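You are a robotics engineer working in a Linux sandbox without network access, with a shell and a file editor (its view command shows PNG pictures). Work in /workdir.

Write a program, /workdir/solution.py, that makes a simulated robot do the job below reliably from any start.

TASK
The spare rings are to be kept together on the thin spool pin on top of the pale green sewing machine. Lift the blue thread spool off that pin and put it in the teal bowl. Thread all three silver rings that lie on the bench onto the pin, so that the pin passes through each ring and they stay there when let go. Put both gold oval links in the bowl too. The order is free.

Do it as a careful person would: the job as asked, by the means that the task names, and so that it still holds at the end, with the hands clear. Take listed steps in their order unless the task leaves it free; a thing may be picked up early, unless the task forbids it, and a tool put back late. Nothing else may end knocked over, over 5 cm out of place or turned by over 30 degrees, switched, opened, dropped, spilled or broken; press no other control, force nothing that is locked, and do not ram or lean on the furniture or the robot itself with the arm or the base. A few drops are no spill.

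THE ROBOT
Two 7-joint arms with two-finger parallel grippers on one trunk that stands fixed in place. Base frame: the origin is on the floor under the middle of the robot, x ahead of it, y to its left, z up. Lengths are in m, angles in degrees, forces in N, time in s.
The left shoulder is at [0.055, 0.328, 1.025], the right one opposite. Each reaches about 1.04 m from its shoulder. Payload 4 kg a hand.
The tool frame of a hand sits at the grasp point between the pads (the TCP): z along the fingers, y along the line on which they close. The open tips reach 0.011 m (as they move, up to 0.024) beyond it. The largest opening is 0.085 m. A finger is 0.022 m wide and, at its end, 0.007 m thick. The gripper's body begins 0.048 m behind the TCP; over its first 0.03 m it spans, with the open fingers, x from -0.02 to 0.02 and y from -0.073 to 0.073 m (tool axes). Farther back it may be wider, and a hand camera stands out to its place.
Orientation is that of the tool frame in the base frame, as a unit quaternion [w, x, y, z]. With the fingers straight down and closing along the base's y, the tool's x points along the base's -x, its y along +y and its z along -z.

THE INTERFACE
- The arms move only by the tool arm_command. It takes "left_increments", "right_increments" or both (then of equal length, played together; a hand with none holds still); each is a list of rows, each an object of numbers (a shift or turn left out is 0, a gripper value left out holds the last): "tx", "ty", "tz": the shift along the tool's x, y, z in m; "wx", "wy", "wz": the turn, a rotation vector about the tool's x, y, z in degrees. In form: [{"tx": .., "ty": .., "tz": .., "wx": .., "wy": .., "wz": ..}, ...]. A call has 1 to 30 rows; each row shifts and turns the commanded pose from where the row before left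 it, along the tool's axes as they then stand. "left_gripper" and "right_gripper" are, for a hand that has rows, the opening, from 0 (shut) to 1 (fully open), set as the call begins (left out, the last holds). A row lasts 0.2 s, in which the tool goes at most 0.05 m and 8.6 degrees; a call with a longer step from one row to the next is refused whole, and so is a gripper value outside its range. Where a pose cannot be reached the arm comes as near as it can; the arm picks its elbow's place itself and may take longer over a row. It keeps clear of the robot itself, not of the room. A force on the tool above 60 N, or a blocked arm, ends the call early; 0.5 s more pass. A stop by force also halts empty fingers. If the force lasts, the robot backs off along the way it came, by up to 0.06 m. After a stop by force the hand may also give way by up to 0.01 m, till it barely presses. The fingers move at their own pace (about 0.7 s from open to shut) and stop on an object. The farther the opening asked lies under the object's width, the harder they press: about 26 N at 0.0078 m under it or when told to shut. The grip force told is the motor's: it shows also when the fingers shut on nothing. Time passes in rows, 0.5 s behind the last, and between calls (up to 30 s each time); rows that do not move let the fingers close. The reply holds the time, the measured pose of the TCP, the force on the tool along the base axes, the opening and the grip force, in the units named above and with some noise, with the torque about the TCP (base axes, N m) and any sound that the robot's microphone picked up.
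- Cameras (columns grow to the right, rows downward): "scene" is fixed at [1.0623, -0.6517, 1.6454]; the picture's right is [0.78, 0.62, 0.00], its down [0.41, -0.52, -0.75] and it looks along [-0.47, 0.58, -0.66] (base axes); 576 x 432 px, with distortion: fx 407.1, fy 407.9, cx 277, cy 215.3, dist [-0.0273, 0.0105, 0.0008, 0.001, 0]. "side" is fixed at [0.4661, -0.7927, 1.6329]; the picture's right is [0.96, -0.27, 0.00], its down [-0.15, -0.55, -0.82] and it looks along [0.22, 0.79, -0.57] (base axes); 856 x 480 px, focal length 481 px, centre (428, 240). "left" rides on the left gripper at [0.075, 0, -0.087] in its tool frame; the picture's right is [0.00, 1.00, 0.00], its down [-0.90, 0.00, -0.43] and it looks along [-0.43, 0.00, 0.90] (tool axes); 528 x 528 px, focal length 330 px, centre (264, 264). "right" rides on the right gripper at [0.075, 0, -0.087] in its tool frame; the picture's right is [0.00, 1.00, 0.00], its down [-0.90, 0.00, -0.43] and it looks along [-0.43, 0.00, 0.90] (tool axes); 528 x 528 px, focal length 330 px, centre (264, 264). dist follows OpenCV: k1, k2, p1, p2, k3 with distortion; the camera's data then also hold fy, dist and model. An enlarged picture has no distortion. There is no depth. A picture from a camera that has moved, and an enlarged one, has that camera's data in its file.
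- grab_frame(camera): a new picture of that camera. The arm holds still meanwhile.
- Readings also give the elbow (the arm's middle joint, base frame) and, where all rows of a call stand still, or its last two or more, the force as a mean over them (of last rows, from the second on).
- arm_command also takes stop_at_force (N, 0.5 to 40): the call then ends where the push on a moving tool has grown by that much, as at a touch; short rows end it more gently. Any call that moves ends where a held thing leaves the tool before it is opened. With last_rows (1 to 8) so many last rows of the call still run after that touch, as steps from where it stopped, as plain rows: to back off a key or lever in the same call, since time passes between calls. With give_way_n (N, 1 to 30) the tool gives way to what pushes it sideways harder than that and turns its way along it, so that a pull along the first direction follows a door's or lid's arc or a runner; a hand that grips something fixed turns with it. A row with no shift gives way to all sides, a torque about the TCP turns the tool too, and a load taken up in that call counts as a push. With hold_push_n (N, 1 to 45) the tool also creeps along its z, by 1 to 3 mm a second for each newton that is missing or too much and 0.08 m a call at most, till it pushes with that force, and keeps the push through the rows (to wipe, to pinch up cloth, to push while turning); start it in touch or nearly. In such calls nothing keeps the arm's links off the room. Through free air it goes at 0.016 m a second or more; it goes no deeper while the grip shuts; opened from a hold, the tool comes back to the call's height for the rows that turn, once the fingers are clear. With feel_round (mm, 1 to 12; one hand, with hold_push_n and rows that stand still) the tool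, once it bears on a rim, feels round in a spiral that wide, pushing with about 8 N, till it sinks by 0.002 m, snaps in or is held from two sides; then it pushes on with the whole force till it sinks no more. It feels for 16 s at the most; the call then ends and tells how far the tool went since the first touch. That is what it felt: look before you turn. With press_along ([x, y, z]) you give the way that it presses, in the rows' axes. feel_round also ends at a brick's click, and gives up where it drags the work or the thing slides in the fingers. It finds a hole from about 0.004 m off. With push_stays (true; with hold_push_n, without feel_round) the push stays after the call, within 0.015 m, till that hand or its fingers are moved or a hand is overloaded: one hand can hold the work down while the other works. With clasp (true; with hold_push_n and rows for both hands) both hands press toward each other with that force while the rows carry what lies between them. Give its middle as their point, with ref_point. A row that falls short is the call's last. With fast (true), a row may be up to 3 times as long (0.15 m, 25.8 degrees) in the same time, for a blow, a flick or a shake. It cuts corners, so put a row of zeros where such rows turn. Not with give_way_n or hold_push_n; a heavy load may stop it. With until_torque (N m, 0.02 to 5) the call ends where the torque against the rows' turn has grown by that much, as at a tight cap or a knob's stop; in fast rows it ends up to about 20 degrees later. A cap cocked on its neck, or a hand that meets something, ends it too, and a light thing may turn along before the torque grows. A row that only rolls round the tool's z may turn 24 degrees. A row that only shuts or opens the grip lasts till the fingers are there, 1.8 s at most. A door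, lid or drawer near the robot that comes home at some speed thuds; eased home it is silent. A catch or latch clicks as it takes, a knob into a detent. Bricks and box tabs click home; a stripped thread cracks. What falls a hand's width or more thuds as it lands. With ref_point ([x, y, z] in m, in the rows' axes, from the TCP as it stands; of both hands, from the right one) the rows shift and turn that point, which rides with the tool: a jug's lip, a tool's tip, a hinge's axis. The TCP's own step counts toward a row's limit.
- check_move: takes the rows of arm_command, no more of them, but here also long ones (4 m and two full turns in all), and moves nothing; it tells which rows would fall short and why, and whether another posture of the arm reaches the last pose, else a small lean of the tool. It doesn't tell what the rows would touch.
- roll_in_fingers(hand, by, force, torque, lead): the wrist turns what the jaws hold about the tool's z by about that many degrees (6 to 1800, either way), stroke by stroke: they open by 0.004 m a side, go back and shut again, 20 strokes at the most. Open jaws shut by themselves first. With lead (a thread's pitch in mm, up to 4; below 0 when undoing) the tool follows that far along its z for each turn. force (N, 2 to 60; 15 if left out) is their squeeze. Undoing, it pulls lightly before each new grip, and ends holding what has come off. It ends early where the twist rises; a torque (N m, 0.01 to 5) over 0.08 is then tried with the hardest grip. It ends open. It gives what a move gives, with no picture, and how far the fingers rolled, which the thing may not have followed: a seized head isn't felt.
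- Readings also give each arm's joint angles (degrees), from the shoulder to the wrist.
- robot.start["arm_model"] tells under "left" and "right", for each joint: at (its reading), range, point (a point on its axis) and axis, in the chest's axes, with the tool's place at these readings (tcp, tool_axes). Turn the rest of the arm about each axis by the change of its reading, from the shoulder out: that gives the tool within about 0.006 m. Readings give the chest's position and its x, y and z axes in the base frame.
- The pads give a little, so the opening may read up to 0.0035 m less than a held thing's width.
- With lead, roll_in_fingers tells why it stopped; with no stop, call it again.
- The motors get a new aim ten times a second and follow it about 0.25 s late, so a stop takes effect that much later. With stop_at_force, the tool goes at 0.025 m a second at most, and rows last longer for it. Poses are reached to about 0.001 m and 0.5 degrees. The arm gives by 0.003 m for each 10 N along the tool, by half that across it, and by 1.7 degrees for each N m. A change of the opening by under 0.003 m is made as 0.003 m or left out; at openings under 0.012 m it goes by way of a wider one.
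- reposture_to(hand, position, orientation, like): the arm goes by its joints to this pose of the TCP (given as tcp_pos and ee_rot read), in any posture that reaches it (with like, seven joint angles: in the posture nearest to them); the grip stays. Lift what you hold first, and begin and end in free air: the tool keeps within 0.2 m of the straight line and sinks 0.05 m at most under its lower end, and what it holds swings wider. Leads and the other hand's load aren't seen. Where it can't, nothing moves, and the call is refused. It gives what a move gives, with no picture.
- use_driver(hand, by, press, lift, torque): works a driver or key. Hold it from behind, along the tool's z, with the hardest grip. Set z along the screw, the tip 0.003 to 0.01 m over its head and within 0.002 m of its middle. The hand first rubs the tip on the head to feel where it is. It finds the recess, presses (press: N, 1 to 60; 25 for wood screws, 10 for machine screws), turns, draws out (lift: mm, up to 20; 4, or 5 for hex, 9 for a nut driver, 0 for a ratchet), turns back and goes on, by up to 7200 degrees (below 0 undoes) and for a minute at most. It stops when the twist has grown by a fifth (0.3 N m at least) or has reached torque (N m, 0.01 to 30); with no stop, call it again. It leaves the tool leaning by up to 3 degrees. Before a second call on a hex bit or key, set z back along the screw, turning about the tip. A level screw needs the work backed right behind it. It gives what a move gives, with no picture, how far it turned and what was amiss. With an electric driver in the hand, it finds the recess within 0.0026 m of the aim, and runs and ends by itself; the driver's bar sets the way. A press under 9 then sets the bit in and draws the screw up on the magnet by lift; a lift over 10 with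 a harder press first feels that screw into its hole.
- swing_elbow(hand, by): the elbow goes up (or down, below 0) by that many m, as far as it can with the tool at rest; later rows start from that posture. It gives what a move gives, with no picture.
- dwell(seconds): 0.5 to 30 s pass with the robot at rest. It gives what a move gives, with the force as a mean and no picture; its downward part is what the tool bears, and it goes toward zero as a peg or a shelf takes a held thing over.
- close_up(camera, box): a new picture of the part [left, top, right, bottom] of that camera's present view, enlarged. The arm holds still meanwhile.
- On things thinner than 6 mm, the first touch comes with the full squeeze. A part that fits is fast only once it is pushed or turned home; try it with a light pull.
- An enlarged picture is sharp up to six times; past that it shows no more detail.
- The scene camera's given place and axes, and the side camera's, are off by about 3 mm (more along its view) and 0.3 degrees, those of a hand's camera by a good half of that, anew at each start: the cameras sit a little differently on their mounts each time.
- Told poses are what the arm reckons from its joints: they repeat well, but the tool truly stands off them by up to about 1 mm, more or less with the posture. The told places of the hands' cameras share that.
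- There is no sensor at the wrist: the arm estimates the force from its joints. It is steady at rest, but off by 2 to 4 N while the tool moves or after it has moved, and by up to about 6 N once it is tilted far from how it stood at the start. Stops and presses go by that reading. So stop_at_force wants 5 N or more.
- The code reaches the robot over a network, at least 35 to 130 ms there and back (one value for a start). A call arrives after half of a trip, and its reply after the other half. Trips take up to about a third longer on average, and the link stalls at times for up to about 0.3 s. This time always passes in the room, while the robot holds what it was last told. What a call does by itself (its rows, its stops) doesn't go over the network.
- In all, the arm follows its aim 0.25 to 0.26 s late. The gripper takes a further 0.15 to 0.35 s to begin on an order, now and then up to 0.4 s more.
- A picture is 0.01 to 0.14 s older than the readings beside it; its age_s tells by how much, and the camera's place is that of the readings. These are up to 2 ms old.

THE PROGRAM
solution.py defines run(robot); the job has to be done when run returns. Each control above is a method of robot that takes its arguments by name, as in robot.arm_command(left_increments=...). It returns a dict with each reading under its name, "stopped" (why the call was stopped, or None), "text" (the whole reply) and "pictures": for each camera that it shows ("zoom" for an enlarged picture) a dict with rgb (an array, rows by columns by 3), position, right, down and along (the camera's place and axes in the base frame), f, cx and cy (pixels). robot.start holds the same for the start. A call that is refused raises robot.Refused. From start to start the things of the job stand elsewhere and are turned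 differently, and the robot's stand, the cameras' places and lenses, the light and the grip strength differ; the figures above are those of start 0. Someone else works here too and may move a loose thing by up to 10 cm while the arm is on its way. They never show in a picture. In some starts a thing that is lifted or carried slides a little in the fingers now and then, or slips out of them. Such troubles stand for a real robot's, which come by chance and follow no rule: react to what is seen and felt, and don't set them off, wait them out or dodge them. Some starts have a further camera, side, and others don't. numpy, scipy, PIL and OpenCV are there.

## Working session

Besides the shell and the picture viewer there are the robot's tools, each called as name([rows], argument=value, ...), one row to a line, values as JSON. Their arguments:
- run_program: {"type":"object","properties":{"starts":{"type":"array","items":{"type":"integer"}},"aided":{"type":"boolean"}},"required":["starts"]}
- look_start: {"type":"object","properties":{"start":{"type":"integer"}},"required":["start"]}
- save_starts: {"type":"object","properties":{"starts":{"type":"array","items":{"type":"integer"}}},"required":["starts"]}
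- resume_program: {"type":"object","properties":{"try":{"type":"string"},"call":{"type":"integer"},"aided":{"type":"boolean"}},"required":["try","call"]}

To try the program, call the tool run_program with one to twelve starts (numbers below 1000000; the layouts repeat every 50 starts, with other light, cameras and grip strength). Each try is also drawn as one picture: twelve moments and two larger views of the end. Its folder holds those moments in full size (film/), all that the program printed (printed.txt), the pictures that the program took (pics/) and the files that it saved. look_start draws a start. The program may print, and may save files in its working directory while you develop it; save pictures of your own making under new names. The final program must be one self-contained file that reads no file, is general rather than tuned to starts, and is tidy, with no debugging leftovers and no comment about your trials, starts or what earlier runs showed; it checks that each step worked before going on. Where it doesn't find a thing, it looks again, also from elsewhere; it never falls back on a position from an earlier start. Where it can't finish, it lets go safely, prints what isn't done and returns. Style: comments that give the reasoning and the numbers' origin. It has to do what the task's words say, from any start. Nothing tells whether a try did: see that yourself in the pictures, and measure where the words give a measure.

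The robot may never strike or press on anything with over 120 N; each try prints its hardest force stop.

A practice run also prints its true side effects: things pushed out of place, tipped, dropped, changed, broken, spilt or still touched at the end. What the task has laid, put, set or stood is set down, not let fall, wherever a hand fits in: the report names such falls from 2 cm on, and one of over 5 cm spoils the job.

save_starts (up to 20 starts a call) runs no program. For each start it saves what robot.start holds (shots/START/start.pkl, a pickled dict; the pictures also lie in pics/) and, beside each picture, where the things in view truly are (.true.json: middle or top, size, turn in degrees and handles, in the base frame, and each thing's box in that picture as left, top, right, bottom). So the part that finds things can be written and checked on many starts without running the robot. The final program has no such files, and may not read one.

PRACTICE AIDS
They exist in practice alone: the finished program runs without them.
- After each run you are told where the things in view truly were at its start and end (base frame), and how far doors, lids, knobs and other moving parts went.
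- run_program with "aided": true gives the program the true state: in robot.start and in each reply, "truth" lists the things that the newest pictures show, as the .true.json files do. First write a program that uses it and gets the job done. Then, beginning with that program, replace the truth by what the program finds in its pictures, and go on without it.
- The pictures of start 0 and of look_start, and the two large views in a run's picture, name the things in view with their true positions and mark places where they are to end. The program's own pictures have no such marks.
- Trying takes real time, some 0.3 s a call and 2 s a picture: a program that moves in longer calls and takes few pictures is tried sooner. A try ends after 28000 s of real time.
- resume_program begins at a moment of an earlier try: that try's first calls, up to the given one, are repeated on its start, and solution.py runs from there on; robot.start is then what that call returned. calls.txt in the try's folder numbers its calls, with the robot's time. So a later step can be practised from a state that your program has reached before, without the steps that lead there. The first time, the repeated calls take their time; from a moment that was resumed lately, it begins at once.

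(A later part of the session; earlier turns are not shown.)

```bash
cd /workdir; sed -n 520,1000p solution.py
```

```text
        def free(poses):
            away = np.linalg.norm(poses[:, None, :3] - ends[:, :3], axis=-1)
            need = np.minimum(0.025, (end_room + 0.2 * away).min(1))
            return (self.strain(poses) <= allowed) & (site.clearance(poses, balls, avoid=tall) >= need)

        if self.load is None and free(between(*ends, 0.012, 5.0)).all():
            return [goal]
        stations, costs = self.roadmap(site, ends)
        usable = free(stations)
        stations, costs = stations[usable], costs[np.ix_(usable, usable)]

        @functools.cache
        def open_leg(a, b):
            return free(between(stations[a], stations[b], 0.012, 5.0)).all()

        for _ in range(1500):   # only the legs of the best way so far are checked, as that takes the time
            totals, following = csgraph.dijkstra(costs, indices=len(costs) - 1, return_predecessors=True)
            if np.isinf(totals[0]):
                break
            way = [0]
            while following[way[-1]] >= 0:
                way.append(following[way[-1]])
            blocked = [(a, b) for a, b in zip(way, way[1:]) if not open_leg(a, b)]
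            if not blocked:
                return list(stations[way[1:]])
            for a, b in blocked:
                costs[a, b] = costs[b, a] = np.inf
        raise Stuck(f"no free way for the {self.hand} hand")

    def park(self, site):
        """Out of the other arm's way, with the joints unwound."""
        if np.linalg.norm((self.aim - self.parking)[:3]) > 0.02:
            try:
                self.move(*self.route(site, self.parking), step=0.04)
            except Stuck:
                if self.aim[2] < 1.19:   # a change of posture sinks by 5 cm and must stay over the spool
                    raise
        if self.wound() or np.linalg.norm((self.aim - self.parking)[:3]) > 0.02:
            try:
                self.take_posture()
            except Stuck:   # a wrist that has flipped over swings less wide from a straighter pose
                self.move(pose_for(self.parking[:3] + 0.12 * heading(self.parking[3]), self.parking[3], 50))
                self.take_posture()

    def travel(self, site, goal, *beyond, gap=None):
        """Go to goal by a free way and on through the poses beyond it, and set the empty
        fingers meanwhile. One arm works at a time."""
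        self.partner.park(site)
        options = {} if gap is None else self.gripper(gap)
        self.move(*self.route(site, goal), *beyond, step=0.04 if self.load is None else 0.03, **options)


# ---------------------------------------------------------------------------
# Choosing grasps and releases. Candidates are scored by a cost without unit:
# about 1 for each thing that is a little awkward, infinite for what cannot be.
# ---------------------------------------------------------------------------
SPOOL_LIFT = PIN_TOP_Z - TOP_Z + 0.025   # clear of the pin, also if it slides a little in the fingers
SQUEEZE = 0.010   # asked under a thing's width: the full force, yet emptied jaws do not shut on the pin
LET_GO = 0.010    # the jaws open by this much to release


@dataclass
class Grasp:
    arm: Arm
    pose: np.ndarray    # with the jaws shut on the thing
    width: float        # of the thing between them
    opening: float      # of the jaws on the way there
    cost: float
    draw: np.ndarray = None   # the shift by which the hand draws the thing, if it is not to be lifted


def look_pose(poses):
    """Where the hand stops for a close look before a grasp: the thing shows just
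    above the finger tips, and these are still higher than the bowl's rim."""
    return shifted(backed(poses, 0.07), 0.035 * UP)


def crowding(room):
    """A cost that grows as the free room falls under 15 mm."""
    return np.where(room < 0.002, np.inf, 4 * np.clip(1 - room / 0.015, 0, 1) ** 2)


def effort(arm, *pose_sets):
    """A cost for the hardest of the poses."""
    strain = np.max([arm.strain(poses) for poses in pose_sets], axis=0)
    return np.where(strain > 0.9, np.inf, strain ** 2)


def dislike(site, thing, azimuth):
    """A cost for coming at a thing once more from a side that did not work."""
    return sum(2 * np.exp(-(wrap(azimuth - tried, 180) / 25) ** 2) for tried in site.tried(thing))


def threading_poses(site, arm, ring, pose):
    """For a ring that is taken in this pose: the poses over the pin and down on the
    stack, and the cost, for the best lean of the hand. The pin is too far away to
    be reached from above, so the hand leans about as it did when it took the ring."""
    centre, bore = to_tool(pose, np.array([ring.centre, pose[:3] + UP]))
    azimuth, tilt = grid(arm.facing(site.pin) + np.arange(-30, 31, 10), np.arange(10, 76, 2))
    slant = np.arcsin(-(tool_axes(azimuth, tilt) @ bore * heading(azimuth)).sum(-1))   # above 0: the far side is up
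    rise = RING_R * np.sin(slant)[:, None]
    # Only the ring's far side has to pass over the pin's tip.
    over = pose_for(site.pin + UP * (PIN_TOP_Z + 0.003 + RING_WIRE - rise), azimuth, tilt, centre)
    down = pose_for(site.stack_top() + UP * (RING_WIRE + np.abs(rise)), azimuth, tilt, centre)
    hand = hand_balls(0.055)
    cost = (effort(arm, over, down) + (np.degrees(slant) / 14) ** 2 + ((azimuth - arm.facing(site.pin)) / 40) ** 2
            + crowding(site.clearance(down, hand[hand[:, 2] < -0.015], pin=False)) / 2)
    best = np.argmin(cost)
    return over[best], down[best], cost[best]


def beside_bowl(site, load, azimuth):
    """Where the hand stops to look at the bowl, so that a load that slips there does not fall in."""
    return pose_for(site.bowl - 0.105 * heading(azimuth) + 0.10 * UP, azimuth, 28, load[:, :3].mean(0))


def depth_in_bowl(load, gap, tilt, ahead):
    """How low over the bowl's foot the middle of a load can be let down, for each of these tilts of the hand
    and distances past the bowl's middle. The hand keeps 5 mm off: the bowl is 3 mm out of round and is seen to 2."""
    height = np.arange(0.104, 0.004, -0.002)
    poses = pose_for(ahead[:, None] * heading(0.0) + height[:, None, None] * UP, 0, tilt, load[:, :3].mean(0))
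    balls = np.vstack([hand_balls(gap) + [0, 0, 0, 0.005], load])
    free = (bowl_distance(to_base(poses, balls[:, :3]), np.zeros(3)) > balls[:, 3]).all(-1)
    return height[np.cumprod(free[1:], axis=0).sum(0)]


def bowl_release(site, arm, load, gap):
    """The pose in which the hand lets go of this load in the bowl, and the cost. The
    knuckles are as wide as the bowl, so the more the hand leans, the less deep it gets."""
    tilt, ahead = grid(np.arange(0, 51, 5), (-0.006, 0, 0.006, 0.012))
    azimuths = arm.facing(site.bowl) + np.arange(-120, 121, 15)
    tilt, ahead, height = np.repeat([tilt, ahead, depth_in_bowl(load, gap, tilt, ahead)], len(azimuths), axis=1)
    azimuth = np.resize(azimuths, len(tilt))
    places = site.bowl + ahead[:, None] * heading(azimuth) + height[:, None] * UP
    poses = pose_for(places, azimuth, tilt, load[:, :3].mean(0))
    beside, hand = beside_bowl(site, load, azimuth), hand_balls(gap)
    room = np.min([site.clearance(poses, hand, floor=BENCH_Z, bowl=False),
                   site.clearance(beside, np.vstack([hand, load]), bowl=False) - 0.01], axis=0)
    cost = (effort(arm, poses, beside) + crowding(room) + site.hazard(beside[:, :3]) / 4
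            + ((height - BOWL_FLOOR) / 0.02) ** 2 + (tilt / 40) ** 2 + ((azimuth - arm.facing(site.bowl)) / 90) ** 2)
    cost[height > BOWL_H] = np.inf
    best = np.argmin(cost)
    return poses[best], cost[best]


def room_to_slide(arm, pose):
    """How far the arm's load can slide down unnoticed in this pose, before it drops from
    the lower corner of the finger tips: about 5 mm for a link, and 30 for the spool."""
    sides = np.abs(arm.load[:, 1] - arm.load[:, 1].mean())
    gripped = to_base(pose, arm.load[sides > 0.8 * sides.max(), :3])
    return max(0, gripped[:, 2].max() - to_base(pose, np.array([[-0.011, 0, tip_reach(arm.gap)]]))[0, 2])


def bowl_entry(site, arm, pose, slide):
    """The stations that take the arm's load over the near rim and down the inner wall, to end above pose.
    It is carried low, so that it has little way to fall; but even if it has slid down by slide, it keeps
    6 mm off, for the bowl is too light to be felt and would be pushed away."""
    load = arm.load + [*(-slide * UP @ tool_axes(*pose[3:])), 0]
    held = load[:, :3].mean(0)
    end = to_base(pose, held[None])[0] - site.bowl
    ahead = np.linspace(-0.095, end @ heading(pose[3]), 9)
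    height = np.maximum(depth_in_bowl(load + [0, 0, 0, 0.006], arm.gap, pose[4], ahead), end[2] + slide + 0.012)
    height = np.maximum.accumulate(height[::-1])[::-1]
    return pose_for(site.bowl + ahead[:, None] * heading(pose[3]) + height[:, None] * UP, *pose[3:], held)


def held_balls(thing, pose):
    balls = thing.balls()
    return np.column_stack([to_tool(pose, balls[:, :3]), balls[:, 3]])


def grasp_pose(thing, azimuth, tilt, width):
    """The poses that shut the jaws to this width on a thing."""
    if thing.kind == "spool":   # a little above its middle, so that the tips clear what it rests on
        return pose_for(thing.centre + 0.005 * UP, azimuth, tilt, (0, 0, 0.010))
    # Upright fingers only catch the upper slope of a thin wire and squeeze it out.
    # Leaning, with the corners of the tips on the surface, they get at its widest part.
    corner = thing.centre - thing.half_height * UP + 0.0015 * heading(azimuth)
    return pose_for(corner, azimuth, tilt, (-0.011, 0, tip_reach(width)))


def obstacles(site, thing):
    """The other things; but not a rosette on which this one lies."""
    return [other for other in site.things if other is not thing
            and (other.kind != "rosette" or apart(other.centre, thing.centre) > 0.06)]


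def approach_room(site, thing, poses, gap):
    """The free room round the hand on its way down to a thing."""
    balls, others = hand_balls(gap), obstacles(site, thing) if gap > 0 else ()
    way = [poses + share * (look_pose(poses) - poses) for share in (0, 0.15, 0.5, 1)]
    return np.min([site.clearance(part, balls, floor=thing.floor, avoid=others) for part in way], axis=0)


def grasps_of_lying(site, arm, thing):
    """Grasps on a thing that lies or stands on a surface, the best first."""
    facing = arm.facing(thing.centre)
    # A link is held from 30 degrees of tilt on, the thicker ring also with less. A spool is
    # to end lying in the bowl, where the hand is upright. Past 64 the hand's body touches down.
    least, best = {"link": (32, 44), "ring": (20, 44), "spool": (0, 48 if thing.upright else 15)}[thing.kind]
    spares = (0.016, 0.009)   # the jaws come 8 mm a side wider than the thing, in a tight place 4.5
    tilts = np.arange(least, 65, 4)
    if thing.upright:   # round from above
        ways = [(thing.width, facing + np.arange(-130, 131, 10), np.zeros(27))]
    else:   # across its length, where it settles in the jaws by itself
        half_turn, skew = grid((0, 180), np.arange(-20, 21, 5))
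        along = bearing(thing.axis) + half_turn + skew
        ways = [(thing.width, along, (skew / 12) ** 2)]
        if thing.kind == "spool":   # or by its flat ends
            ways.append((SPOOL_H, along + 90, 1 + (skew / 8) ** 2))
    grasps = []
    for width, azimuths, costs in ways:
        azimuth, tilt = grid(facing + wrap(azimuths - facing), tilts)
        poses = grasp_pose(thing, azimuth, tilt, width)
        cost = (np.repeat(costs, len(tilts)) + effort(arm, poses, look_pose(poses))
                + ((tilt - best) / 15) ** 2 + ((azimuth - facing) / 100) ** 2 + dislike(site, thing, azimuth))
        poses, cost = poses[np.isfinite(cost)], cost[np.isfinite(cost)]
        for extra, spare in enumerate(spares):
            total = cost + extra + crowding(approach_room(site, thing, poses, width + spare))
            grasps += [Grasp(arm, pose, width, width + spare, c) for pose, c in zip(poses, total) if np.isfinite(c)]
    return sorted(grasps, key=lambda grasp: grasp.cost)


def grasps_on_pin(site, arm, thing):
    """The same for what is on the pin, and has to come straight up by the pin's length."""
    facing = arm.facing(thing.centre)
    azimuth, tilt = grid(facing + np.arange(-30, 31, 10), np.arange(20, 81, 2))
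    poses, opening = grasp_pose(thing, azimuth, tilt, thing.width), thing.width + 0.024
    hand = hand_balls(opening)
    cost = (effort(arm, poses, shifted(poses, SPOOL_LIFT * UP)) + (tilt / 70) ** 2 + ((azimuth - facing) / 40) ** 2
            + crowding(site.clearance(poses, hand[hand[:, 2] < -0.015], pin=False)) / 2 + dislike(site, thing, azimuth))
    return [Grasp(arm, poses[i], thing.width, opening, cost[i]) for i in np.argsort(cost) if np.isfinite(cost[i])]


def choose_grasp(site, arms, thing):
    """The best grasp of any of the arms, counting what it takes to put the thing away."""
    best = None
    for arm in arms:
        tilts = set()   # the tilt settles how the thing sits in the hand, so each is followed up once
        for grasp in (grasps_on_pin if site.on_pin(thing) else grasps_of_lying)(site, arm, thing):
            if best and grasp.cost >= best.cost:
                break
            if grasp.pose[4] in tilts:
                continue
            tilts.add(grasp.pose[4])
            if thing.kind == "ring":
                grasp.cost += threading_poses(site, arm, thing, grasp.pose)[-1]
            else:
                grasp.cost += bowl_release(site, arm, held_balls(thing, grasp.pose), grasp.width + LET_GO)[-1]
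            if grasp.cost < (best.cost if best else np.inf):
                best = grasp
    return best


def way_into_open(site, arm, thing, pose):
    """The shift by which the fingers, from this pose in a thing's hole, best draw it along the surface, or None."""
    direction, distance = grid(np.arange(0, 360, 10), (0.05, 0.08, 0.11, 0.14))
    shift = distance[:, None] * heading(direction)
    way = pose + np.linspace(0, 1, 9)[:, None, None] * np.pad(shift, ((0, 0), (0, 2)))
    beyond = thing.centre + shift + 0.025 * heading(direction)   # it is not to go over an edge
    free = (site.inside_bench(thing.centre + shift) > 0.04) & (np.abs(site.floor_under(beyond) - thing.floor) < 0.001)
    # The hand is to come no nearer to anything than it is; the thing may brush along, as it has play round the tips.
    for balls, play in ((hand_balls(0), 0.001), (held_balls(thing, pose), 0.005)):
        room = site.clearance(way, balls, floor=thing.floor, avoid=obstacles(site, thing))
        free &= room.min(0) >= min(room[0, 0], 0.006) - play
    # The farther it ends from everything, up to a hand's width, the more ways there are to lift it.
    space = site.clearance(pose_for(thing.centre + shift + 0.03 * UP, 0, 0), np.zeros((1, 4)), floor=thing.floor)
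    cost = np.where(free, effort(arm, *way) + distance / 0.1 + np.clip(0.09 - space, 0, 1) / 0.012, np.inf)
    return shift[np.argmin(cost)] if np.isfinite(cost.min()) else None


def choose_drag(site, arms, thing):
    """For a ring or link that is too hemmed in to be lifted: the shut fingers, which
    need less room, reach into its hole and draw it out into the open."""
    x, y = grid(np.linspace(-0.011, 0.011, 9), (-0.007, 0, 0.007))
    tips = np.vstack([np.column_stack([x, y, np.full(len(x), tip_reach(0) - back)]) for back in (0, 0.004, 0.008)])
    wire, drags = thing.balls(10), []
    for arm in arms:
        facing = arm.facing(thing.centre)
        azimuth, tilt, ahead, aside = grid(facing + np.arange(-130, 131, 10), np.arange(12, 61, 8),
                                           (-0.012, -0.007, -0.002, 0.003, 0.008), (-0.005, 0, 0.005))
        poses = shifted(grasp_pose(thing, azimuth, tilt, 0),
                        ahead[:, None] * heading(azimuth) + aside[:, None] * heading(azimuth + 90))
        play = spatial.KDTree(wire[:, :3]).query(to_base(poses, tips))[0].min(1) - wire[0, 3]
        cost = (effort(arm, poses, look_pose(poses)) + crowding(3 * play) + ((azimuth - facing) / 100) ** 2
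                + dislike(site, thing, azimuth))
        poses, cost = poses[np.isfinite(cost)], cost[np.isfinite(cost)]
        cost += crowding(approach_room(site, thing, poses, 0))
        drags += [Grasp(arm, pose, 0, 0, c) for pose, c in zip(poses, cost) if np.isfinite(c)]
    for drag in sorted(drags, key=lambda drag: drag.cost)[:20]:
        drag.draw = way_into_open(site, drag.arm, thing, drag.pose)
        if drag.draw is not None:
            return drag
    return None


def resting_pose(site, arm):
    """The pose that lays the arm's load on a clear spot of the bench, leaning as for a grasp."""
    spots = site.spots()
    spots = spots[spots[:, 2] < BED_Z]
    poses = pose_for(spots, arm.facing(spots), 44, arm.load[:, :3].mean(0))
    balls = arm.balls()
    poses = shifted(poses, (BENCH_Z - (to_base(poses[0], balls[:, :3])[:, 2] - balls[:, 3]).min()) * UP)
    room = np.minimum(site.clearance(poses, balls, floor=BENCH_Z, avoid=site.things), site.inside_bench(spots) / 2)
    return poses[np.argmin(effort(arm, poses, look_pose(poses)) + crowding(room / 4) + apart(spots, arm.aim[:3]))]


# ---------------------------------------------------------------------------
# Seeing. Each thing has a known shape and rests on a known surface, so it is found
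# by trying places for it and scoring, up to 1, how well the picture agrees.
#
# Colours are logarithms, so that shade leaves them alone and a colour cast only
# shifts them: brightness, blue over yellow, and green over red. Measured:
#           wood    ring    link    machine   bowl's rim   thread
#   blue   -0.54   -0.11   -0.84     0.00       0.13        0.55
#   green  -0.21   -0.03   -0.26     0.12       0.28        0.30
# ---------------------------------------------------------------------------
LIGHT, BLUE, GREEN = range(3)
# Half axes of a loop, and how far beside it the background is read.
LOOPS = {"ring": (RING_R, RING_R, 0.007), "link": (LINK_A, LINK_B, 0.0055), "bowl": (BOWL_R, BOWL_R, 0.009),
         "bore": (0.007, 0.007, 0.005), "rosette": (0.040, 0.040, 0.030)}
SEEN = 0.5    # the least score that is worth a closer look
SURE = 0.66   # grain, shadows and the rosettes' ribbons stay under this


class View:
    """A picture with its camera."""

    def __init__(self, picture, on_hand=False):
        self.on_hand = on_hand
        self.origin = np.array(picture["position"], float)
        self.axes = np.column_stack([picture[name] for name in ("right", "down", "along")])
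        self.focal = np.array([picture["f"], picture.get("fy", picture["f"])])
        self.middle = np.array([picture["cx"], picture["cy"]]) - 0.5
        self.radial = picture.get("dist", (0, 0))[:2]   # the other terms stay under a pixel
        logs = np.log(cv2.GaussianBlur(np.asarray(picture["rgb"], np.float32), (0, 0), 0.6) + 10)
        self.colour = np.dstack([logs.mean(2), logs[..., 2] - logs[..., :2].mean(2), logs[..., 1] - logs[..., 0]])

    def moved(self, turn, shift):
        """The view with its camera turned by this matrix about the origin, and then shifted."""
        view = copy.copy(self)
        view.origin, view.axes = turn @ self.origin + shift, turn @ self.axes
        return view

    def pixels(self, points):
        local = (points - self.origin) @ self.axes
        flat = local[..., :2] / np.maximum(local[..., 2:], 0.01)
        square = np.minimum((flat ** 2).sum(-1, keepdims=True), 2)
        return flat * (1 + self.radial[0] * square + self.radial[1] * square ** 2) * self.focal + self.middle

    def shows(self, points, margin=0):
        pixels = self.pixels(points)
        # A hand's own fingers fill its picture from 5 degrees under the middle on, but for a strip between them.
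        across, down = np.moveaxis((pixels + [0, margin] - self.middle) / self.focal, -1, 0)
        fingers = (down > 0.09) & ((np.abs(across) > 0.1) | (down > 0.45)) & self.on_hand
        return ((pixels > margin) & (pixels + margin < self.colour.shape[1::-1])).all(-1) & ~fingers

    def point_at(self, pixel, height):
        ray = self.axes @ [*((pixel - self.middle) / self.focal), 1]
        return self.origin + ray * (height - self.origin[2]) / min(ray[2], -0.01)

    def sample(self, points):
        """The colours at a table of points, channel by channel."""
        pixels = self.pixels(points).astype(np.float32)
        colours = cv2.remap(self.colour, pixels, None, cv2.INTER_LINEAR, borderMode=cv2.BORDER_REPLICATE)
        return np.ascontiguousarray(np.moveaxis(colours, -1, 0))


def level_grid(middle, half, pitch):
    """A table of points round middle, out to half along x and y."""
    x, y = (np.arange(-count, count + 1) * pitch for count in np.ceil(np.broadcast_to(half, 2) / pitch))
    return middle + np.stack(np.broadcast_arrays(x[:, None], y, 0), -1)


def peak_weights(scores, depth=0.02):
    """Weights for a mean over the top of a peak, which is steadier than its very best place."""
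    weights = np.maximum(scores - scores.max() + depth, 0)
    return weights / weights.sum()


def eased(contrast, half):
    """From 0 towards 1 as a contrast grows; 0.5 at half."""
    contrast = np.maximum(contrast, 0)
    return contrast / (contrast + half)


def camera_place(view, gap):
    """Where a hand's camera truly sits, and the score for that, from a view in the tool frame.
    The finger tips are darker and greyer than the bench; their inner and upper edges are
    sought. The corners are cut, so the upper ones lie at x = 8.5 mm and not at 11."""
    half, tip, error = gap / 2, tip_reach(gap), np.zeros(3)
    edges = [edge for side in (-1, 1) for share in np.linspace(-1, 1, 6) for edge in (   # a point, and a step out
        ((0.0065 * share, side * half, tip), (0, -side * 0.0005, 0)),
        ((0.0085, side * (half + 0.0035 + 0.0025 * share), tip), (0.0006, 0, 0)))]
    points, out = np.moveaxis(np.array(edges), 1, 0)
    for reach, count in ((0.008, 21), (0.001, 11)):
        errors = error + np.column_stack(grid(*3 * [np.linspace(-reach, reach, count)])) @ view.axes.T
        contrast = view.sample(points + out - errors[:, None]) - view.sample(points - out - errors[:, None])
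        scores = eased(contrast[LIGHT] - contrast[BLUE], 0.4).mean(1)
        error = peak_weights(scores, 0.01) @ errors
    return view.origin + error, scores.max()


def loop_evidence(kind, inner, wire, outer):
    """How far a spot looks like a piece of the loop, from its colour and those on its two sides.
    Each contrast is measured by about half of what a blurred camera leaves of it."""
    if kind == "link":   # gold is yellower than anything that it can lie on
        return eased(np.minimum(inner[BLUE], outer[BLUE]) - wire[BLUE], 0.08)
    if kind == "bore":   # a standing spool's evenly wooden top, round the dark hole of 7 mm
        hole = wire[LIGHT] - inner[LIGHT] - 2 * np.abs(wire - outer).sum(0)
        return eased(hole, 0.2) * (outer[BLUE] < -0.25)
    if kind == "rosette":   # red or blue pleats round a white button
        return np.float32(((wire[BLUE] > 0.3) | (wire[GREEN] < -0.42)) & (np.hypot(*inner[BLUE:]) < 0.3))
    if kind == "bowl":   # teal against the white inside; the outer wall is teal too
        teal = np.minimum(wire[GREEN] - inner[GREEN], wire[GREEN] - outer[GREEN] + 0.15)
        return eased(teal, 0.06) * (inner[BLUE] > -0.3) * (inner[LIGHT] > 4.3)
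    # A ring differs from what lies on both sides of it, and that is one and the same surface.
    ridge = np.tensordot(np.float32([0.15, 1, 4]), (wire - inner) * (wire - outer), 1)
    step = np.hypot(*(inner - outer)[BLUE:])
    tint = np.hypot(*wire[BLUE:]) - np.maximum(np.hypot(*outer[BLUE:]), 0.2)   # and it is greyer than that
    return eased(np.sqrt(np.maximum(ridge, 0)) - 0.5 * step - np.maximum(tint, 0), 0.1)


def loop_scores(view, kind, middle, half, pitch, yaws):
    """The places round middle, and for each yaw the score of a level loop at each of them."""
    a, b, aside = LOOPS[kind]
    places = level_grid(middle, half, pitch)
    patch = view.sample(level_grid(middle, np.add(half, a + aside + 2 * pitch), pitch))
    if kind == "bowl":   # its rim is 3 mm wide and as much out of round
        patch[GREEN] = ndimage.maximum_filter(patch[GREEN], round(0.0045 / pitch))
    margin = (np.array(patch.shape[1:]) - places.shape[:2]) // 2

    def beside(offset):
        x, y = margin + np.round([offset.real / pitch, offset.imag / pitch]).astype(int)
        return patch[:, x:x + places.shape[0], y:y + places.shape[1]]

    turn = np.radians(np.arange(0, 360, 18))
    wire, normal = a * np.cos(turn) + 1j * b * np.sin(turn), np.exp(1j * np.arctan2(a * np.sin(turn), b * np.cos(turn)))
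    return places, np.array([
        sum(loop_evidence(kind, *(beside((point + side * aside * out) * spin) for side in (-1, 0, 1)))
            for point, out in zip(wire, normal)) / len(turn) for spin in np.exp(1j * np.radians(yaws))])


def find_loops(view, kind, middle, half, allowed=lambda points: True, least=SEEN):
    """Rings, links or bowls' rims at the height of middle and within half of it, the best first."""
    yaws = np.arange(0.0, 180, 15) if kind == "link" else np.zeros(1)
    places, scores = loop_scores(view, kind, middle, half, 0.0015, yaws)
    peaks = (scores == ndimage.maximum_filter(scores, (5, 13, 13), mode=("wrap", "nearest", "nearest")))
    peaks = np.argwhere(peaks & (scores > 0.8 * least) & view.shows(places))
    found = []
    for turn, x, y in sorted(peaks, key=lambda peak: -scores[tuple(peak)]):
        rough = Thing(kind, places[x, y], heading(yaws[turn]) if kind == "link" else UP)
        if not allowed(rough.centre) or any(rough.unlike(thing) < 0.012 for thing in found):
            continue
        fine_yaws = yaws[turn] + (np.arange(-12, 13, 3) if kind == "link" else np.zeros(1))
        near, fine = loop_scores(view, kind, places[x, y], 0.005, 0.0005, fine_yaws)
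        weights = peak_weights(fine)
        axis = heading(weights.sum((1, 2)) @ fine_yaws) if kind == "link" else UP
        if fine.max() > least:
            found.append(Thing(kind, np.tensordot(weights.sum(0), near, 2), axis, fine.max()))
    return sorted(found, key=lambda thing: -thing.score)


def spool_scores(view, centres, axis):
    """Scores for a spool with this axis: blue all over the near side of its thread, which is 29 mm
    thick and 35 mm long, but not just beside that, nor on its flanges. What is only a little
    blue, as the bowl's rim that may hide a part of it, hardly counts against either."""
    sight = view.origin - centres
    side = np.cross(axis, sight)
    side /= np.linalg.norm(side, axis=-1, keepdims=True)
    front, end = np.cross(side, axis), np.sign(sight @ axis)[:, None] * axis

    def bluer(than, radius, angles, lengths):
        angle, length = grid(np.radians(angles), lengths)
        spots = np.column_stack([radius * np.cos(angle), radius * np.sin(angle), length])
        blue = view.sample(centres[:, None] + spots @ np.stack([front, side, end], 1))[BLUE]
        return np.tanh((blue - than) / 0.15).mean(1)

    # The near flange stands out by 1.5 mm and hides a strip of the thread.
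    strip = min(0.0015 * np.median(np.abs(sight @ axis) / (sight * front).sum(-1)), 0.006)
```

```bash
cd /workdir; sed -n 1000,1300p solution.py
```

```text
    strip = min(0.0015 * np.median(np.abs(sight @ axis) / (sight * front).sum(-1)), 0.006)
    thread = bluer(0.1, 0.0145, (-62, -35, 0, 35, 62), (-0.0155, -0.008, 0, 0.007, 0.016 - strip))
    beside = bluer(0.3, 0.0165, (-90, 90), (-0.014, -0.007, 0, 0.007, 0.014))
    flanges = bluer(0.3, SPOOL_R, (-62, -35, 0, 35, 62), (-0.020, 0.020))
    terms = np.array([thread, -beside, -flanges])   # a blue ribbon or the ink pad meets two of the three
    return (3 * terms.min(0) + terms.mean(0)) / 4


def find_spools(view, foot, half, allowed, least):
    """The best place for the spool, standing or lying on the surface on which foot is.
    From straight above, a standing one shows its bore and no blue."""
    bores = find_loops(view, "bore", foot + SPOOL_H * UP, half, allowed, SURE)
    found = [Thing("spool", bore.centre - SPOOL_H / 2 * UP, UP, bore.score) for bore in bores]
    for axis in [UP, *heading(np.arange(0.0, 180, 10))]:
        spool = Thing("spool", foot, axis, 0)
        places = level_grid(foot + spool.half_height * UP, half, 0.003)
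        places = places[ndimage.maximum_filter(view.sample(places)[BLUE], 9) > 0.25]
        places = places[view.shows(places) & allowed(places)][:30000]
        if len(places):
            near = level_grid(places[spool_scores(view, places, axis).argmax()], 0.005, 0.0005).reshape(-1, 3)
            scores = spool_scores(view, near, axis)
            spool.centre, spool.score = peak_weights(scores) @ near, scores.max()
            found.append(spool)
    return sorted((spool for spool in found if spool.score > least), key=lambda spool: -spool.score)[:1]


def find(view, kind, foot, half, allowed=lambda points: True, least=SEEN):
    """Things of a kind that rest at the height of foot, within half of it."""
    if kind == "spool":
        return find_spools(view, foot, half, allowed, least)
    return find_loops(view, kind, foot + Thing(kind, foot, UP).half_height * UP, half, allowed, least)


def greenness(view):
    """For each pixel, from -1 for wood to 1 for the machine. The yellowest quarter of a picture is
    wood, which tells the camera's cast. What is dark is the cabinet or a finger, and counts for nothing."""
    light, blue, green = np.moveaxis(view.colour, -1, 0)
    wood = np.median(green[blue <= np.percentile(blue, 25)])
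    return np.clip((green - wood - 0.16) / 0.12, -1, 1.0 * (light > np.clip(np.median(light) - 0.4, 4.3, 4.6)))


def likely_sites(views):
    """A few rough sites within reach, with the machine's front to the robot, at
    which the views show green in the middle of its parts and wood round its bed."""
    distance, azimuth, turn = grid(np.arange(0.5, 1.3, 0.03), np.arange(-110, 111, 2), np.arange(-75, 76, 15))
    pins, yaws = distance[:, None] * heading(azimuth), azimuth + turn
    inside = [box.reshape(3, 2).mean(1) + [0, share * np.ptp(box[2:4]), 0]
              for box in MACHINE for share in (-0.35, 0, 0.35)]
    around = [(u, v, BENCH_Z) for u in (-0.14, 0, 0.14) for v in (-0.15, 0, 0.2, 0.35) if u or not 0 <= v < 0.3]
    scores = np.zeros(len(pins))
    for view in views:
        green = cv2.blur(greenness(view), (5, 5))
        for sign, probes in ((1, inside), (-1, around)):
            for u, v, z in probes:
                pixels = view.pixels(pins + u * heading(yaws) + v * heading(yaws + 90) + z * UP)
                scores += sign * ndimage.map_coordinates(green, pixels.T[::-1], order=0) / len(probes)
    for _ in range(5):
        best = np.argmax(scores)
        yield Site(pins[best], yaws[best])
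        scores[(apart(pins, pins[best]) < 0.1) & (np.abs(yaws - yaws[best]) < 25)] = -np.inf


def find_machine(views, guess=None):
    """The site at which the machine's outline is pale green within and not green
    round about, and its score. A guess is refined; without one, it is sought."""
    corners = np.array([list(itertools.product(*box.reshape(3, 2))) for box in MACHINE])
    wider = corners + 0.04 * np.sign(corners - corners.mean(1, keepdims=True)) * [1, 1, 0.5]
    greens, middle = [greenness(view) for view in views], MACHINE[0, 2:4].mean()

    def site_at(place):   # place holds the bed's middle and the yaw, which hardly affect each other
        return Site(place[:2] - middle * heading(place[2] + 90)[:2], place[2])

    def score(site):
        if abs(wrap(site.yaw - bearing(site.pin))) > 80:   # from afar it looks much the same when turned round
            return -1
        sums, areas = np.zeros(2), np.full(2, 1000.0)   # a mere sliver is to score low
        for view, green in zip(views, greens):
            zones = np.zeros(green.shape, np.uint8)
            for zone, boxes in enumerate((wider, corners), 1):
                for box in view.pixels(site.base(boxes)):
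                    cv2.fillConvexPoly(zones, cv2.convexHull((16 * box).astype(np.int32)), zone, shift=4)
            for zone in (0, 1):
                values = green[zones == zone + 1]
                sums[zone], areas[zone] = sums[zone] + values.sum(), areas[zone] + len(values)
        return np.diff(sums / areas)[0] / 2

    def refined(site):
        place = np.array([*site.base([0, middle, 0])[:2], site.yaw])
        for size in (1, 0.3):
            simplex = place + size * np.vstack([np.zeros(3), np.diag([0.02, 0.02, 6])])
            place = optimize.minimize(lambda place: -score(site_at(place)), place, method="Nelder-Mead", options={
                "initial_simplex": simplex, "maxfev": 80}).x
        return site_at(place)

    site = max(map(refined, [guess] if guess else likely_sites(views)), key=score)
    return site, score(site)


# ---------------------------------------------------------------------------
# Looking about
# ---------------------------------------------------------------------------
class Scout:
    """Takes the hands' cameras where they are needed, and notes in the site what they show."""

    def __init__(self, robot, arms):
        self.robot, self.arms, self.site = robot, arms, None
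        self.mounts = {arm: View(robot.start["pictures"][arm.hand], on_hand=True)   # in the tool frame
                       .moved(arm.axes.T, -arm.aim[:3] @ arm.axes) for arm in arms}
        self.camera_places = {arm: [] for arm in arms}

    def picture(self, arm):
        """A new picture of the hand's camera. Its told place may be off by more than the
        3 mm that a grasp on a ring forgives, so it is placed by what it shows of the fingers."""
        view = View(self.robot.grab_frame(camera=arm.hand)["pictures"][arm.hand], on_hand=True)
        mount, places, gap = self.mounts[arm], self.camera_places[arm], arm.read("finger_gap")
        if arm.load is None and gap > 0.035:   # open, with nothing pressing on the pads
            mount.colour = view.colour
            place, score = camera_place(mount, gap)
            if score > 0.55:   # such fits agree within 0.4 mm; before a dark background they score less
                places.append(place)
        if places:
            view.origin = arm.read("tcp_pos") + arm.measured_axes() @ np.median(places, axis=0)
        return view

    def overviews(self):
        """New pictures of the fixed cameras."""
        return [View(self.robot.grab_frame(camera=name)["pictures"][name])
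                for name in self.robot.start["pictures"] if name not in ("left", "right")]

    def find_site(self):
        """Find the machine roughly with the fixed cameras, then from close by, and the things before it."""
        views = [View(picture) for name, picture in self.robot.start["pictures"].items()
                 if name not in ("left", "right")]
        site, score = find_machine(views)
        for arm in self.arms:
            arm.move(shifted(arm.aim, (arm.parking - arm.aim)[2] * UP))
            arm.take_posture()
        if score < 0.55:   # other green furniture scores up to 0.5, so look again, also from the hands
            views = self.overviews()
            for arm, azimuth in itertools.product(self.arms, (-25, 25)):
                arm.move(pose_for(arm.shoulder + 0.55 * heading(azimuth) + 0.22 * UP, azimuth, 42))
                views.append(self.picture(arm))
                arm.move(arm.parking)
            site, score = find_machine(views)
        if score < 0.4:
            raise Setback("the sewing machine is not to be seen")
        self.site = site
        close = list(self.tour(self.before_machine(), 0.25, 3))
        site, score = find_machine(close, site)
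        if score < 0.6:
            site, score = find_machine(views + close)
        if score < 0.5:
            raise Setback("what looked like the sewing machine is not one from close by")
        self.site = site
        for view in close:
            self.take_in(view)
        site.note(Thing("spool", site.pin + (TOP_Z + SPOOL_H / 2) * UP, UP))   # as the task says; seen before the grasp
        if site.bowl is None and not self.seek_bowl():
            raise Setback("the bowl is not to be seen")

    def before_machine(self):
        """Over the middle of the open bench between the robot and the machine."""
        return self.site.base([-0.18, 0, PIN_TOP_Z])

    def clearness(self, view, points, margin=30):
        """From 0 to 1, how well the view shows a thing at each point, with so many pixels round it.
        At 0.4 m a link's wire is three pixels wide; at 0.75 m, or at a low angle, it blurs away."""
        sight = view.origin - points
        distance = np.linalg.norm(sight, axis=-1)
        plain = (sight[:, 2] > 0.5 * distance) & view.shows(points, margin) & ~self.site.hides(view.origin, points)
        return np.clip((0.75 - distance) / 0.35, 0, 1) * plain

    def outlooks(self, arm):
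        """Easy poses in the open from which the arm's camera can look at the bench."""
        site = self.site
        u, v, z, turn, tilt = grid(np.arange(-0.45, 0, 0.1), np.arange(-0.55, 0.5, 0.1), (0.98, 1.08, 1.18),
                                   (-40, 0, 40), (15, 30, 45))
        points = site.base(np.column_stack([u, v, z]))
        poses = pose_for(points, arm.facing(points) + turn, tilt)
        poses = poses[(arm.strain(poses) < 0.5) & ((site.inside_bench(points) > 0.08) | (arm.load is None))]
        return poses[site.clearance(poses, arm.balls(FULL_GAP)) > 0.05]

    def tour(self, place, spread, count, depth=1.0, margin=30):
        """Up to count pictures, each from where it shows most of what is still unseen round
        place and down to depth under it. A hand that holds something is the one that looks."""
        spots = self.site.spots()
        under = (spots[:, 2] < place[2] + 0.01) & (spots[:, 2] > place[2] - depth)
        interest = under / (1 + (apart(spots, place) / spread) ** 2) ** 2
        arms = [arm for arm in self.arms if arm.load is not None] or self.arms
        outlooks = [(arm, pose) for arm in arms for pose in self.outlooks(arm)]
        shown = np.array([self.clearness(self.mounts[arm].moved(tool_axes(*pose[3:]), pose[:3]), spots, margin)
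                          for arm, pose in outlooks])
        for _ in range(count if outlooks else 0):
            ways = np.array([np.linalg.norm((pose - arm.aim)[:3]) for arm, pose in outlooks])
            best = np.argmax(shown @ interest / (1 + 0.3 * ways))
            arm, pose = outlooks[best]
            try:
                arm.travel(self.site, pose, gap=FULL_GAP if arm.load is None else None)
            except Stuck:
                pass
            else:
                interest *= 1 - 0.9 * shown[best]
                yield self.picture(arm)
            shown[best] = 0

    def rims(self, view, middle, half, least):
        """Where the foot of the bowl is, if the view shows its rim within half of middle."""
        rims = find_loops(view, "bowl", middle, half, lambda point: self.site.floor_under(point) == BENCH_Z, least)
        return [rim.centre - BOWL_H * UP for rim in rims[:1]]

    def see_bowl(self, view):
        """Note where a hand's view shows the bowl. Says whether it does."""
        middle = view.point_at(view.middle * [1, 0.75], BENCH_Z + BOWL_H)
        feet = self.rims(view, middle, min(0.45, 1.3 * np.linalg.norm(middle - view.origin)), 0.55)
        if feet:
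            self.site.bowl = feet[0]
        return bool(feet)

    def seek_bowl(self):
        """Look for the bowl where it was last, or where a fixed camera shows something
        like it, and then all over the bench. Says whether it was found."""
        hints, middle = [self.site.bowl], self.site.base([0, 0, BENCH_Z + BOWL_H])
        if self.site.bowl is None:
            hints = [foot for view in self.overviews() for foot in self.rims(view, middle, 0.6, 0.3)]
        tours = [(hint + BOWL_H * UP, 0.04, 2) for hint in hints] + [(self.before_machine(), 0.6, 16)]
        return any(self.see_bowl(view) for tour in tours for view in self.tour(*tour, margin=90))

    def take_in(self, view, floors=(BENCH_Z,), kinds=("ring", "link")):
        """Note the bowl, and the things of these kinds that lie loose on these surfaces."""
        site = self.site
        self.see_bowl(view)
        spots = site.spots()
        spots = spots[self.clearness(view, spots) > 0]

        def loose(points, kind, floor):
            free = (site.floor_under(points) == floor) & ~site.hides(view.origin, points)
            free &= box_distance(site.local(points), FITTINGS) > 0
            sight = view.origin - points
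            for level in range(site.done["ring"] + 1) if kind == "ring" and floor == TOP_Z else ():
                # Seen at a slant, a ring high on the stack seems to lie beside the pin.
                free &= apart(points + sight / sight[..., 2:] * 2 * RING_WIRE * level, site.pin) > 0.016
            for other in site.things:   # a rosette has a ring in its middle and is blue round that
                if other.kind == "rosette" != kind:
                    free &= apart(points, other.centre) > (0.05 if kind == "spool" else 0.03)
            return free

        for floor in floors:
            shown = spots[np.abs(spots[:, 2] - floor) < 0.01, :2]
            if len(shown):
                foot, half = np.append((shown.min(0) + shown.max(0)) / 2, floor), np.ptp(shown, axis=0) / 2 + 0.05
                for kind in ("rosette", *kinds) if floor == BENCH_Z else kinds:
                    least = 0.7 if kind == "spool" else SEEN   # a piece of the blue rosette gets up to 0.62
                    for thing in find(view, kind, foot, half, lambda points: loose(points, kind, floor), least)[::-1]:
                        site.note(thing)

    def in_bowl(self, arm, kind):
        """The things of a kind that the hand's camera shows in the bowl. The spool rests on the
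        links, often at a slant, and then agrees less well; but nothing else in there is blue."""
        view = self.picture(arm)
        foot, least = (BOWL_FLOOR + 0.003, 0.25) if kind == "spool" else (BOWL_FLOOR, SEEN)
        return find(view, kind, self.site.bowl + foot * UP, 0.025, least=least) if self.see_bowl(view) else []

    def sight(self, arm, thing):
        """The thing as the hand's camera shows it now, or None. It takes the place of what was noted."""
        site, view = self.site, self.picture(arm)
        self.take_in(view)
        site.forget(thing)
        found = find(view, thing.kind, thing.centre - thing.half_height * UP, 0.025)
        seen = min(found, key=thing.unlike, default=None)
        if seen:
            seen.score = max(seen.score, thing.score)
            site.note(seen)
            if seen.kind == "spool" and site.on_pin(seen):   # its bore tells best where the pin is
                site.pin = seen.centre * [1, 1, 0]
        return seen


# ---------------------------------------------------------------------------
# The job
# ---------------------------------------------------------------------------
class Job:
    def __init__(self, robot):
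        self.arms = left, right = Arm(robot, "left"), Arm(robot, "right")
        left.partner, right.partner = right, left
        self.scout = Scout(robot, self.arms)
        self.pin_cleared = False

    @property
    def site(self):
        return self.scout.site

    def work(self):
        self.scout.find_site()
        for _ in range(2):   # the second round takes up what the first left, or the inspection found
            for kind in WANTED:
                if kind != "ring" or (self.pin_cleared and not any(map(self.site.on_pin, self.site.things))):
                    self.clear_away(kind)
            self.inspect()
            if self.site.done == WANTED:
                return
```

```bash
cd /workdir; sed -n 1300,1556p solution.py
```

```text
    def clear_away(self, kind):
        """Put away the things of one kind, as far as they can be found and held."""
        site, loss, sought = self.site, None, False
        for _ in range(8 + 4 * WANTED[kind]):
            try:
                self.free_hands()
                if self.unaccounted(kind) and not sought:
                    self.search(kind, loss)
                loss, sought = None, True
                things = [thing for thing in site.things if thing.kind == kind and len(site.tried(thing)) < 6]
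                if site.done[kind] == WANTED[kind] or not things:
                    return
                self.put_away(min(things, key=lambda thing: (thing.score < SURE, len(site.tried(thing)), -thing.score)))
            except Setback as setback:
                print(f"{kind}: {setback}")
                loss, sought = setback if isinstance(setback, Lost) else loss, False

    def unaccounted(self, kind):
        """Whether some thing of this kind is neither in its place nor clearly seen elsewhere."""
        seen = sum(thing.kind == kind and thing.score >= SURE for thing in self.site.things)
        return self.site.done[kind] + seen < WANTED[kind]

    def search(self, kind, loss):
        """Look for a missing thing, outwards from the place where it was lost, if there is one.
        In the bowl or on the pin it hides among its like, so these come after their surroundings."""
        scout, site = self.scout, self.site

        def found_on(tour):
            for view in tour:
                scout.take_in(view, FLOORS, {"ring", "link", kind})
                if not self.unaccounted(kind):
                    return True

        if loss is None:
            found_on(scout.tour(scout.before_machine(), 0.4, 14))
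        elif kind == "ring" and loss.silent and loss.place[2] > TOP_Z and apart(loss.place, site.pin) < 0.04:
            if not found_on(scout.tour(loss.place, 0.05, 2, depth=0.1)):
                site.done[kind] += 1   # it stayed up there and does not lie beside the pin, so it is round it
        else:
            tour = scout.tour(loss.place, 0.1, 10)
            if not found_on(itertools.islice(tour, 2)) and not self.fell_in_bowl(kind, loss.place):
                found_on(tour)

    def fell_in_bowl(self, kind, place):
        """Whether a link or the spool that was lost at this place shows in the bowl. If so, it stays there."""
        site, tips = self.site, np.array([[0, 0, 0.03, 0.004]])
        if kind == "ring" or apart(place, site.bowl) > BOWL_R + 0.05 or place[2] < BENCH_Z + 0.005:
            return False
        arm, pose, _ = min(((arm, *bowl_release(site, arm, tips, 0.04)) for arm in self.arms), key=lambda way: way[2])
        arm.travel(site, backed(pose, 0.085), gap=0.04)
        for thing in self.scout.in_bowl(arm, kind):
            if all(thing.unlike(old) > 0.005 for old in site.in_bowl if old.kind == kind):
                print(f"{kind}: it is in the bowl, but may have fallen in instead of being set down")
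                site.in_bowl.append(thing)
                site.done[kind] += 1
                return True
        return False

    def put_away(self, thing):
        site = self.site
        grasp = choose_grasp(site, self.arms, thing)
        if thing.kind != "spool" and (grasp is None or grasp.cost > 4.5):
            grasp = choose_drag(site, self.arms, thing) or grasp
        if grasp is None:
            site.tries += 3 * [(thing.centre, 0.0)]   # it gets one more chance when the others are out of the way
            raise Setback("no hand can get at it")
        thing = self.close_in(thing, grasp)
        if grasp.draw is not None:
            self.drag(thing, grasp)
            return
        self.lift(thing, grasp)
        if thing.kind == "ring":
            self.onto_pin(grasp.arm, thing, grasp.pose)
        else:
            self.into_bowl(grasp.arm, thing)
        site.done[thing.kind] += 1

    def close_in(self, thing, grasp):
        """Bring the fingers down to the thing. It is looked at twice on the way, as someone
        may move it; gives it as last seen."""
        arm = grasp.arm
        arm.travel(self.site, look_pose(grasp.pose), gap=max(grasp.opening, 0.03))   # shut fingers would hide it
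        thing = self.correct(thing, grasp)
        if grasp.opening < 0.03:
            arm.set_gap(grasp.opening)
        # The second look is from as near as the fingers can still move sideways.
        share = 0.45 if thing.kind == "spool" else 0.15
        arm.way_out = [look_pose(grasp.pose)]
        arm.move(grasp.pose + share * (look_pose(grasp.pose) - grasp.pose), step=0.02)
        arm.sync()
        if grasp.draw is None:
            thing = self.correct(thing, grasp)
        self.site.tries.append((thing.centre, grasp.pose[3]))
        # The tips must bear on the surface even if the hand is 2 mm off. The arm gives by 0.4 mm for each newton.
        arm.feel(shifted(grasp.pose, -0.0035 * UP), force=12)
        return thing

    def correct(self, thing, grasp):
        """Fit the grasp to what the camera shows now, and give the thing as seen."""
        site, seen = self.site, self.scout.sight(grasp.arm, thing)
        if seen is None:
            site.tries.append((thing.centre, grasp.pose[3]))
            raise Lost("it is not where it was seen", thing.centre)
        turn = 0 if seen.upright else wrap(bearing(seen.axis) - bearing(thing.axis), 180)
        if apart(seen.centre, thing.centre) > 0.01 or abs(turn) > 15 or seen.upright != thing.upright:
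            raise Setback("it lies otherwise than was thought")
        grasp.pose += (grasp_pose(seen, grasp.pose[3] + turn, grasp.pose[4], grasp.width)
                       - grasp_pose(thing, *grasp.pose[3:], grasp.width))
        if not site.on_pin(seen) and approach_room(site, seen, grasp.pose, grasp.opening) < -0.001:
            raise Setback("something is in the hand's way")
        return seen

    def drag(self, thing, drag):
        site, arm = self.site, drag.arm
        site.forget(thing)
        arm.feel(shifted(drag.pose, drag.draw - 0.001 * UP), force=15)
        thing.centre = thing.centre + (arm.aim - drag.pose)[:3] * [1, 1, 0]
        arm.way_out = [shifted(arm.aim, 0.012 * UP), look_pose(arm.aim)]
        arm.back_out()
        arm.set_gap(0.04)
        if not self.scout.sight(arm, thing):
            raise Lost("it did not follow the fingers", thing.centre)

    def lift(self, thing, grasp):
        site, arm, pose = self.site, grasp.arm, grasp.pose
        gap = arm.set_gap(grasp.width - SQUEEZE)
        site.forget(thing)
        # The pads give 3.5 mm at most. But a ring that reads over 1 mm too narrow is
        # probably caught off its middle, from where it would spring out on the way.
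        give = 0.0012 if thing.kind == "ring" and len(site.tried(thing)) < 3 else 0.004
        if not -give < gap - grasp.width < 0.004:
            arm.set_gap(grasp.opening)
            raise Lost(f"the jaws shut to {gap * 1000:.0f} mm and do not have it", thing.centre)
        arm.load = held_balls(thing, pose)
        if site.on_pin(thing):
            arm.sync()   # the pin has drawn the hand to its line
            arm.way_out = [shifted(arm.aim, SPOOL_LIFT * UP)]
            arm.move(*arm.way_out, step=0.008)
            self.pin_cleared = True
        else:
            arm.move(shifted(pose, 0.03 * UP), step=0.015)
        arm.way_out = []

    def lower(self, arm, thing, pose):
        """Let the thing down the last bit by feel. Gives how far short of pose the hand was stopped."""
        try:
            return arm.feel(pose)
        except Lost as loss:   # from this low it comes to no harm; the camera will show where it went
            print(f"{thing.kind}: {loss} just over its place")
            return 0

    def reach_bowl(self, arm):
        """Carry the load to the bowl and see that this is still there. Gives the pose to let go in."""
        site = self.site
        for _ in range(4):
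            bowl = site.bowl
            pose, cost = bowl_release(site, arm, arm.load, arm.gap + LET_GO)
            if not np.isfinite(cost):
                raise Setback("the hand does not get into the bowl")
            arm.travel(site, beside_bowl(site, arm.load, pose[3]))
            if self.scout.see_bowl(self.scout.picture(arm)):
                if apart(site.bowl, bowl) < 0.012:
                    return shifted(pose, site.bowl - bowl)
            elif not self.scout.seek_bowl():
                break
        raise Setback("the bowl is not where it was seen")

    def into_bowl(self, arm, thing):
        site, pose = self.site, self.reach_bowl(arm)
        slide = room_to_slide(arm, pose)
        arm.way_out = [backed(pose, 0.085)]
        arm.move(*bowl_entry(site, arm, pose, slide), step=0.02)
        if self.lower(arm, thing, pose) > 0.016 + slide:   # more than the links would account for
            raise Setback("the hand meets something before it is down in the bowl")
        arm.set_gap(thing.width + LET_GO)
        arm.back_out()
        inside = self.scout.in_bowl(arm, thing.kind)
        if not inside or apart(pose[:3], site.bowl) > 0.04:
            raise Lost("it does not show in the bowl", pose[:3])
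        site.in_bowl.append(inside[0])

    def onto_pin(self, arm, ring, pose):
        site = self.site
        over, down, _ = threading_poses(site, arm, ring, pose)
        # The last stretch is level, with the ring's far side 7 mm over the pin's tip.
        before, near = (shifted(over, 0.004 * UP - back * heading(over[3])) for back in (0.045, 0.013))
        arm.travel(site, before, near, over)
        arm.way_out = [over, before]
        if self.lower(arm, ring, shifted(down, -0.001 * UP)) > (over - down)[2] - 0.015:
            raise Setback("it does not pass over the pin")
        arm.set_gap(ring.width + 0.014)
        clear = shifted(arm.aim, 0.006 * UP)
        arm.way_out = [clear, shifted(backed(clear, 0.06), 0.03 * UP)]
        arm.back_out()
        # A stack is dark inside, so its top ring scores less than a lone one; nothing else up there gets over 0.35.
        if not any(map(site.on_pin, find(self.scout.picture(arm), "ring", site.stack_top(), 0.02, least=0.4))):
            raise Lost("it does not show round the pin", site.stack_top())

    def free_hands(self):
        """Back out of any tight place, lay down what is still held, and unwind the joints."""
        for arm in self.arms:
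            arm.back_out()
            if arm.load is not None:
                pose = resting_pose(self.site, arm)
                try:
                    arm.travel(self.site, shifted(pose, 0.03 * UP))
                except Stuck:   # then straight down, on whatever is there
                    pose = shifted(arm.aim, (pose - arm.aim)[2] * UP)
                arm.feel(shifted(pose, -0.002 * UP))
                place, arm.way_out = arm.load_place(), [look_pose(arm.aim)]
                arm.set_gap(arm.gap + LET_GO)
                raise Lost("it had to be laid down on the way", place)
            if arm.wound():
                arm.park(self.site)

    def inspect(self):
        """Look over the bench and the machine afresh: what lies loose there is not in its place."""
        scout, site = self.scout, self.site
        self.settle(self.free_hands)
        site.things, site.tries = [thing for thing in site.things if thing.kind in ("rosette", "spool")], []
        for view in scout.tour(scout.before_machine(), 0.25, 3):
            scout.take_in(view, FLOORS)
        for kind in WANTED:
            loose = sum(thing.kind == kind and thing.score >= SURE for thing in site.things)
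            site.done[kind] = max(0, min(site.done[kind], WANTED[kind] - loose))
        if not scout.seek_bowl():
            site.done.update(link=0, spool=0)

    def settle(self, step):
        """Do a step that has to be got through, also if it takes a few attempts."""
        for _ in range(4):
            try:
                return step()
            except Setback as setback:
                print(setback)

    def leave(self):
        """Take the hands clear, and say how far the job got."""
        if self.site is not None:
            self.settle(self.free_hands)
            for arm in self.arms:
                self.settle(lambda: arm.park(self.site))
        done = dict.fromkeys(WANTED, 0) if self.site is None else self.site.done
        undone = [f"{WANTED[kind] - done[kind]} {kind}(s) not {'on the pin' if kind == 'ring' else 'in the bowl'}"
                  for kind in WANTED if done[kind] < WANTED[kind]]
        print("Not done: " + "; ".join(undone) if undone else "Done: spool and links in the bowl, rings on the pin.")


def run(robot):
    job = Job(robot)
    try:
        job.work()
    except Setback as setback:
        print(setback)
    finally:
        job.leave()
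```

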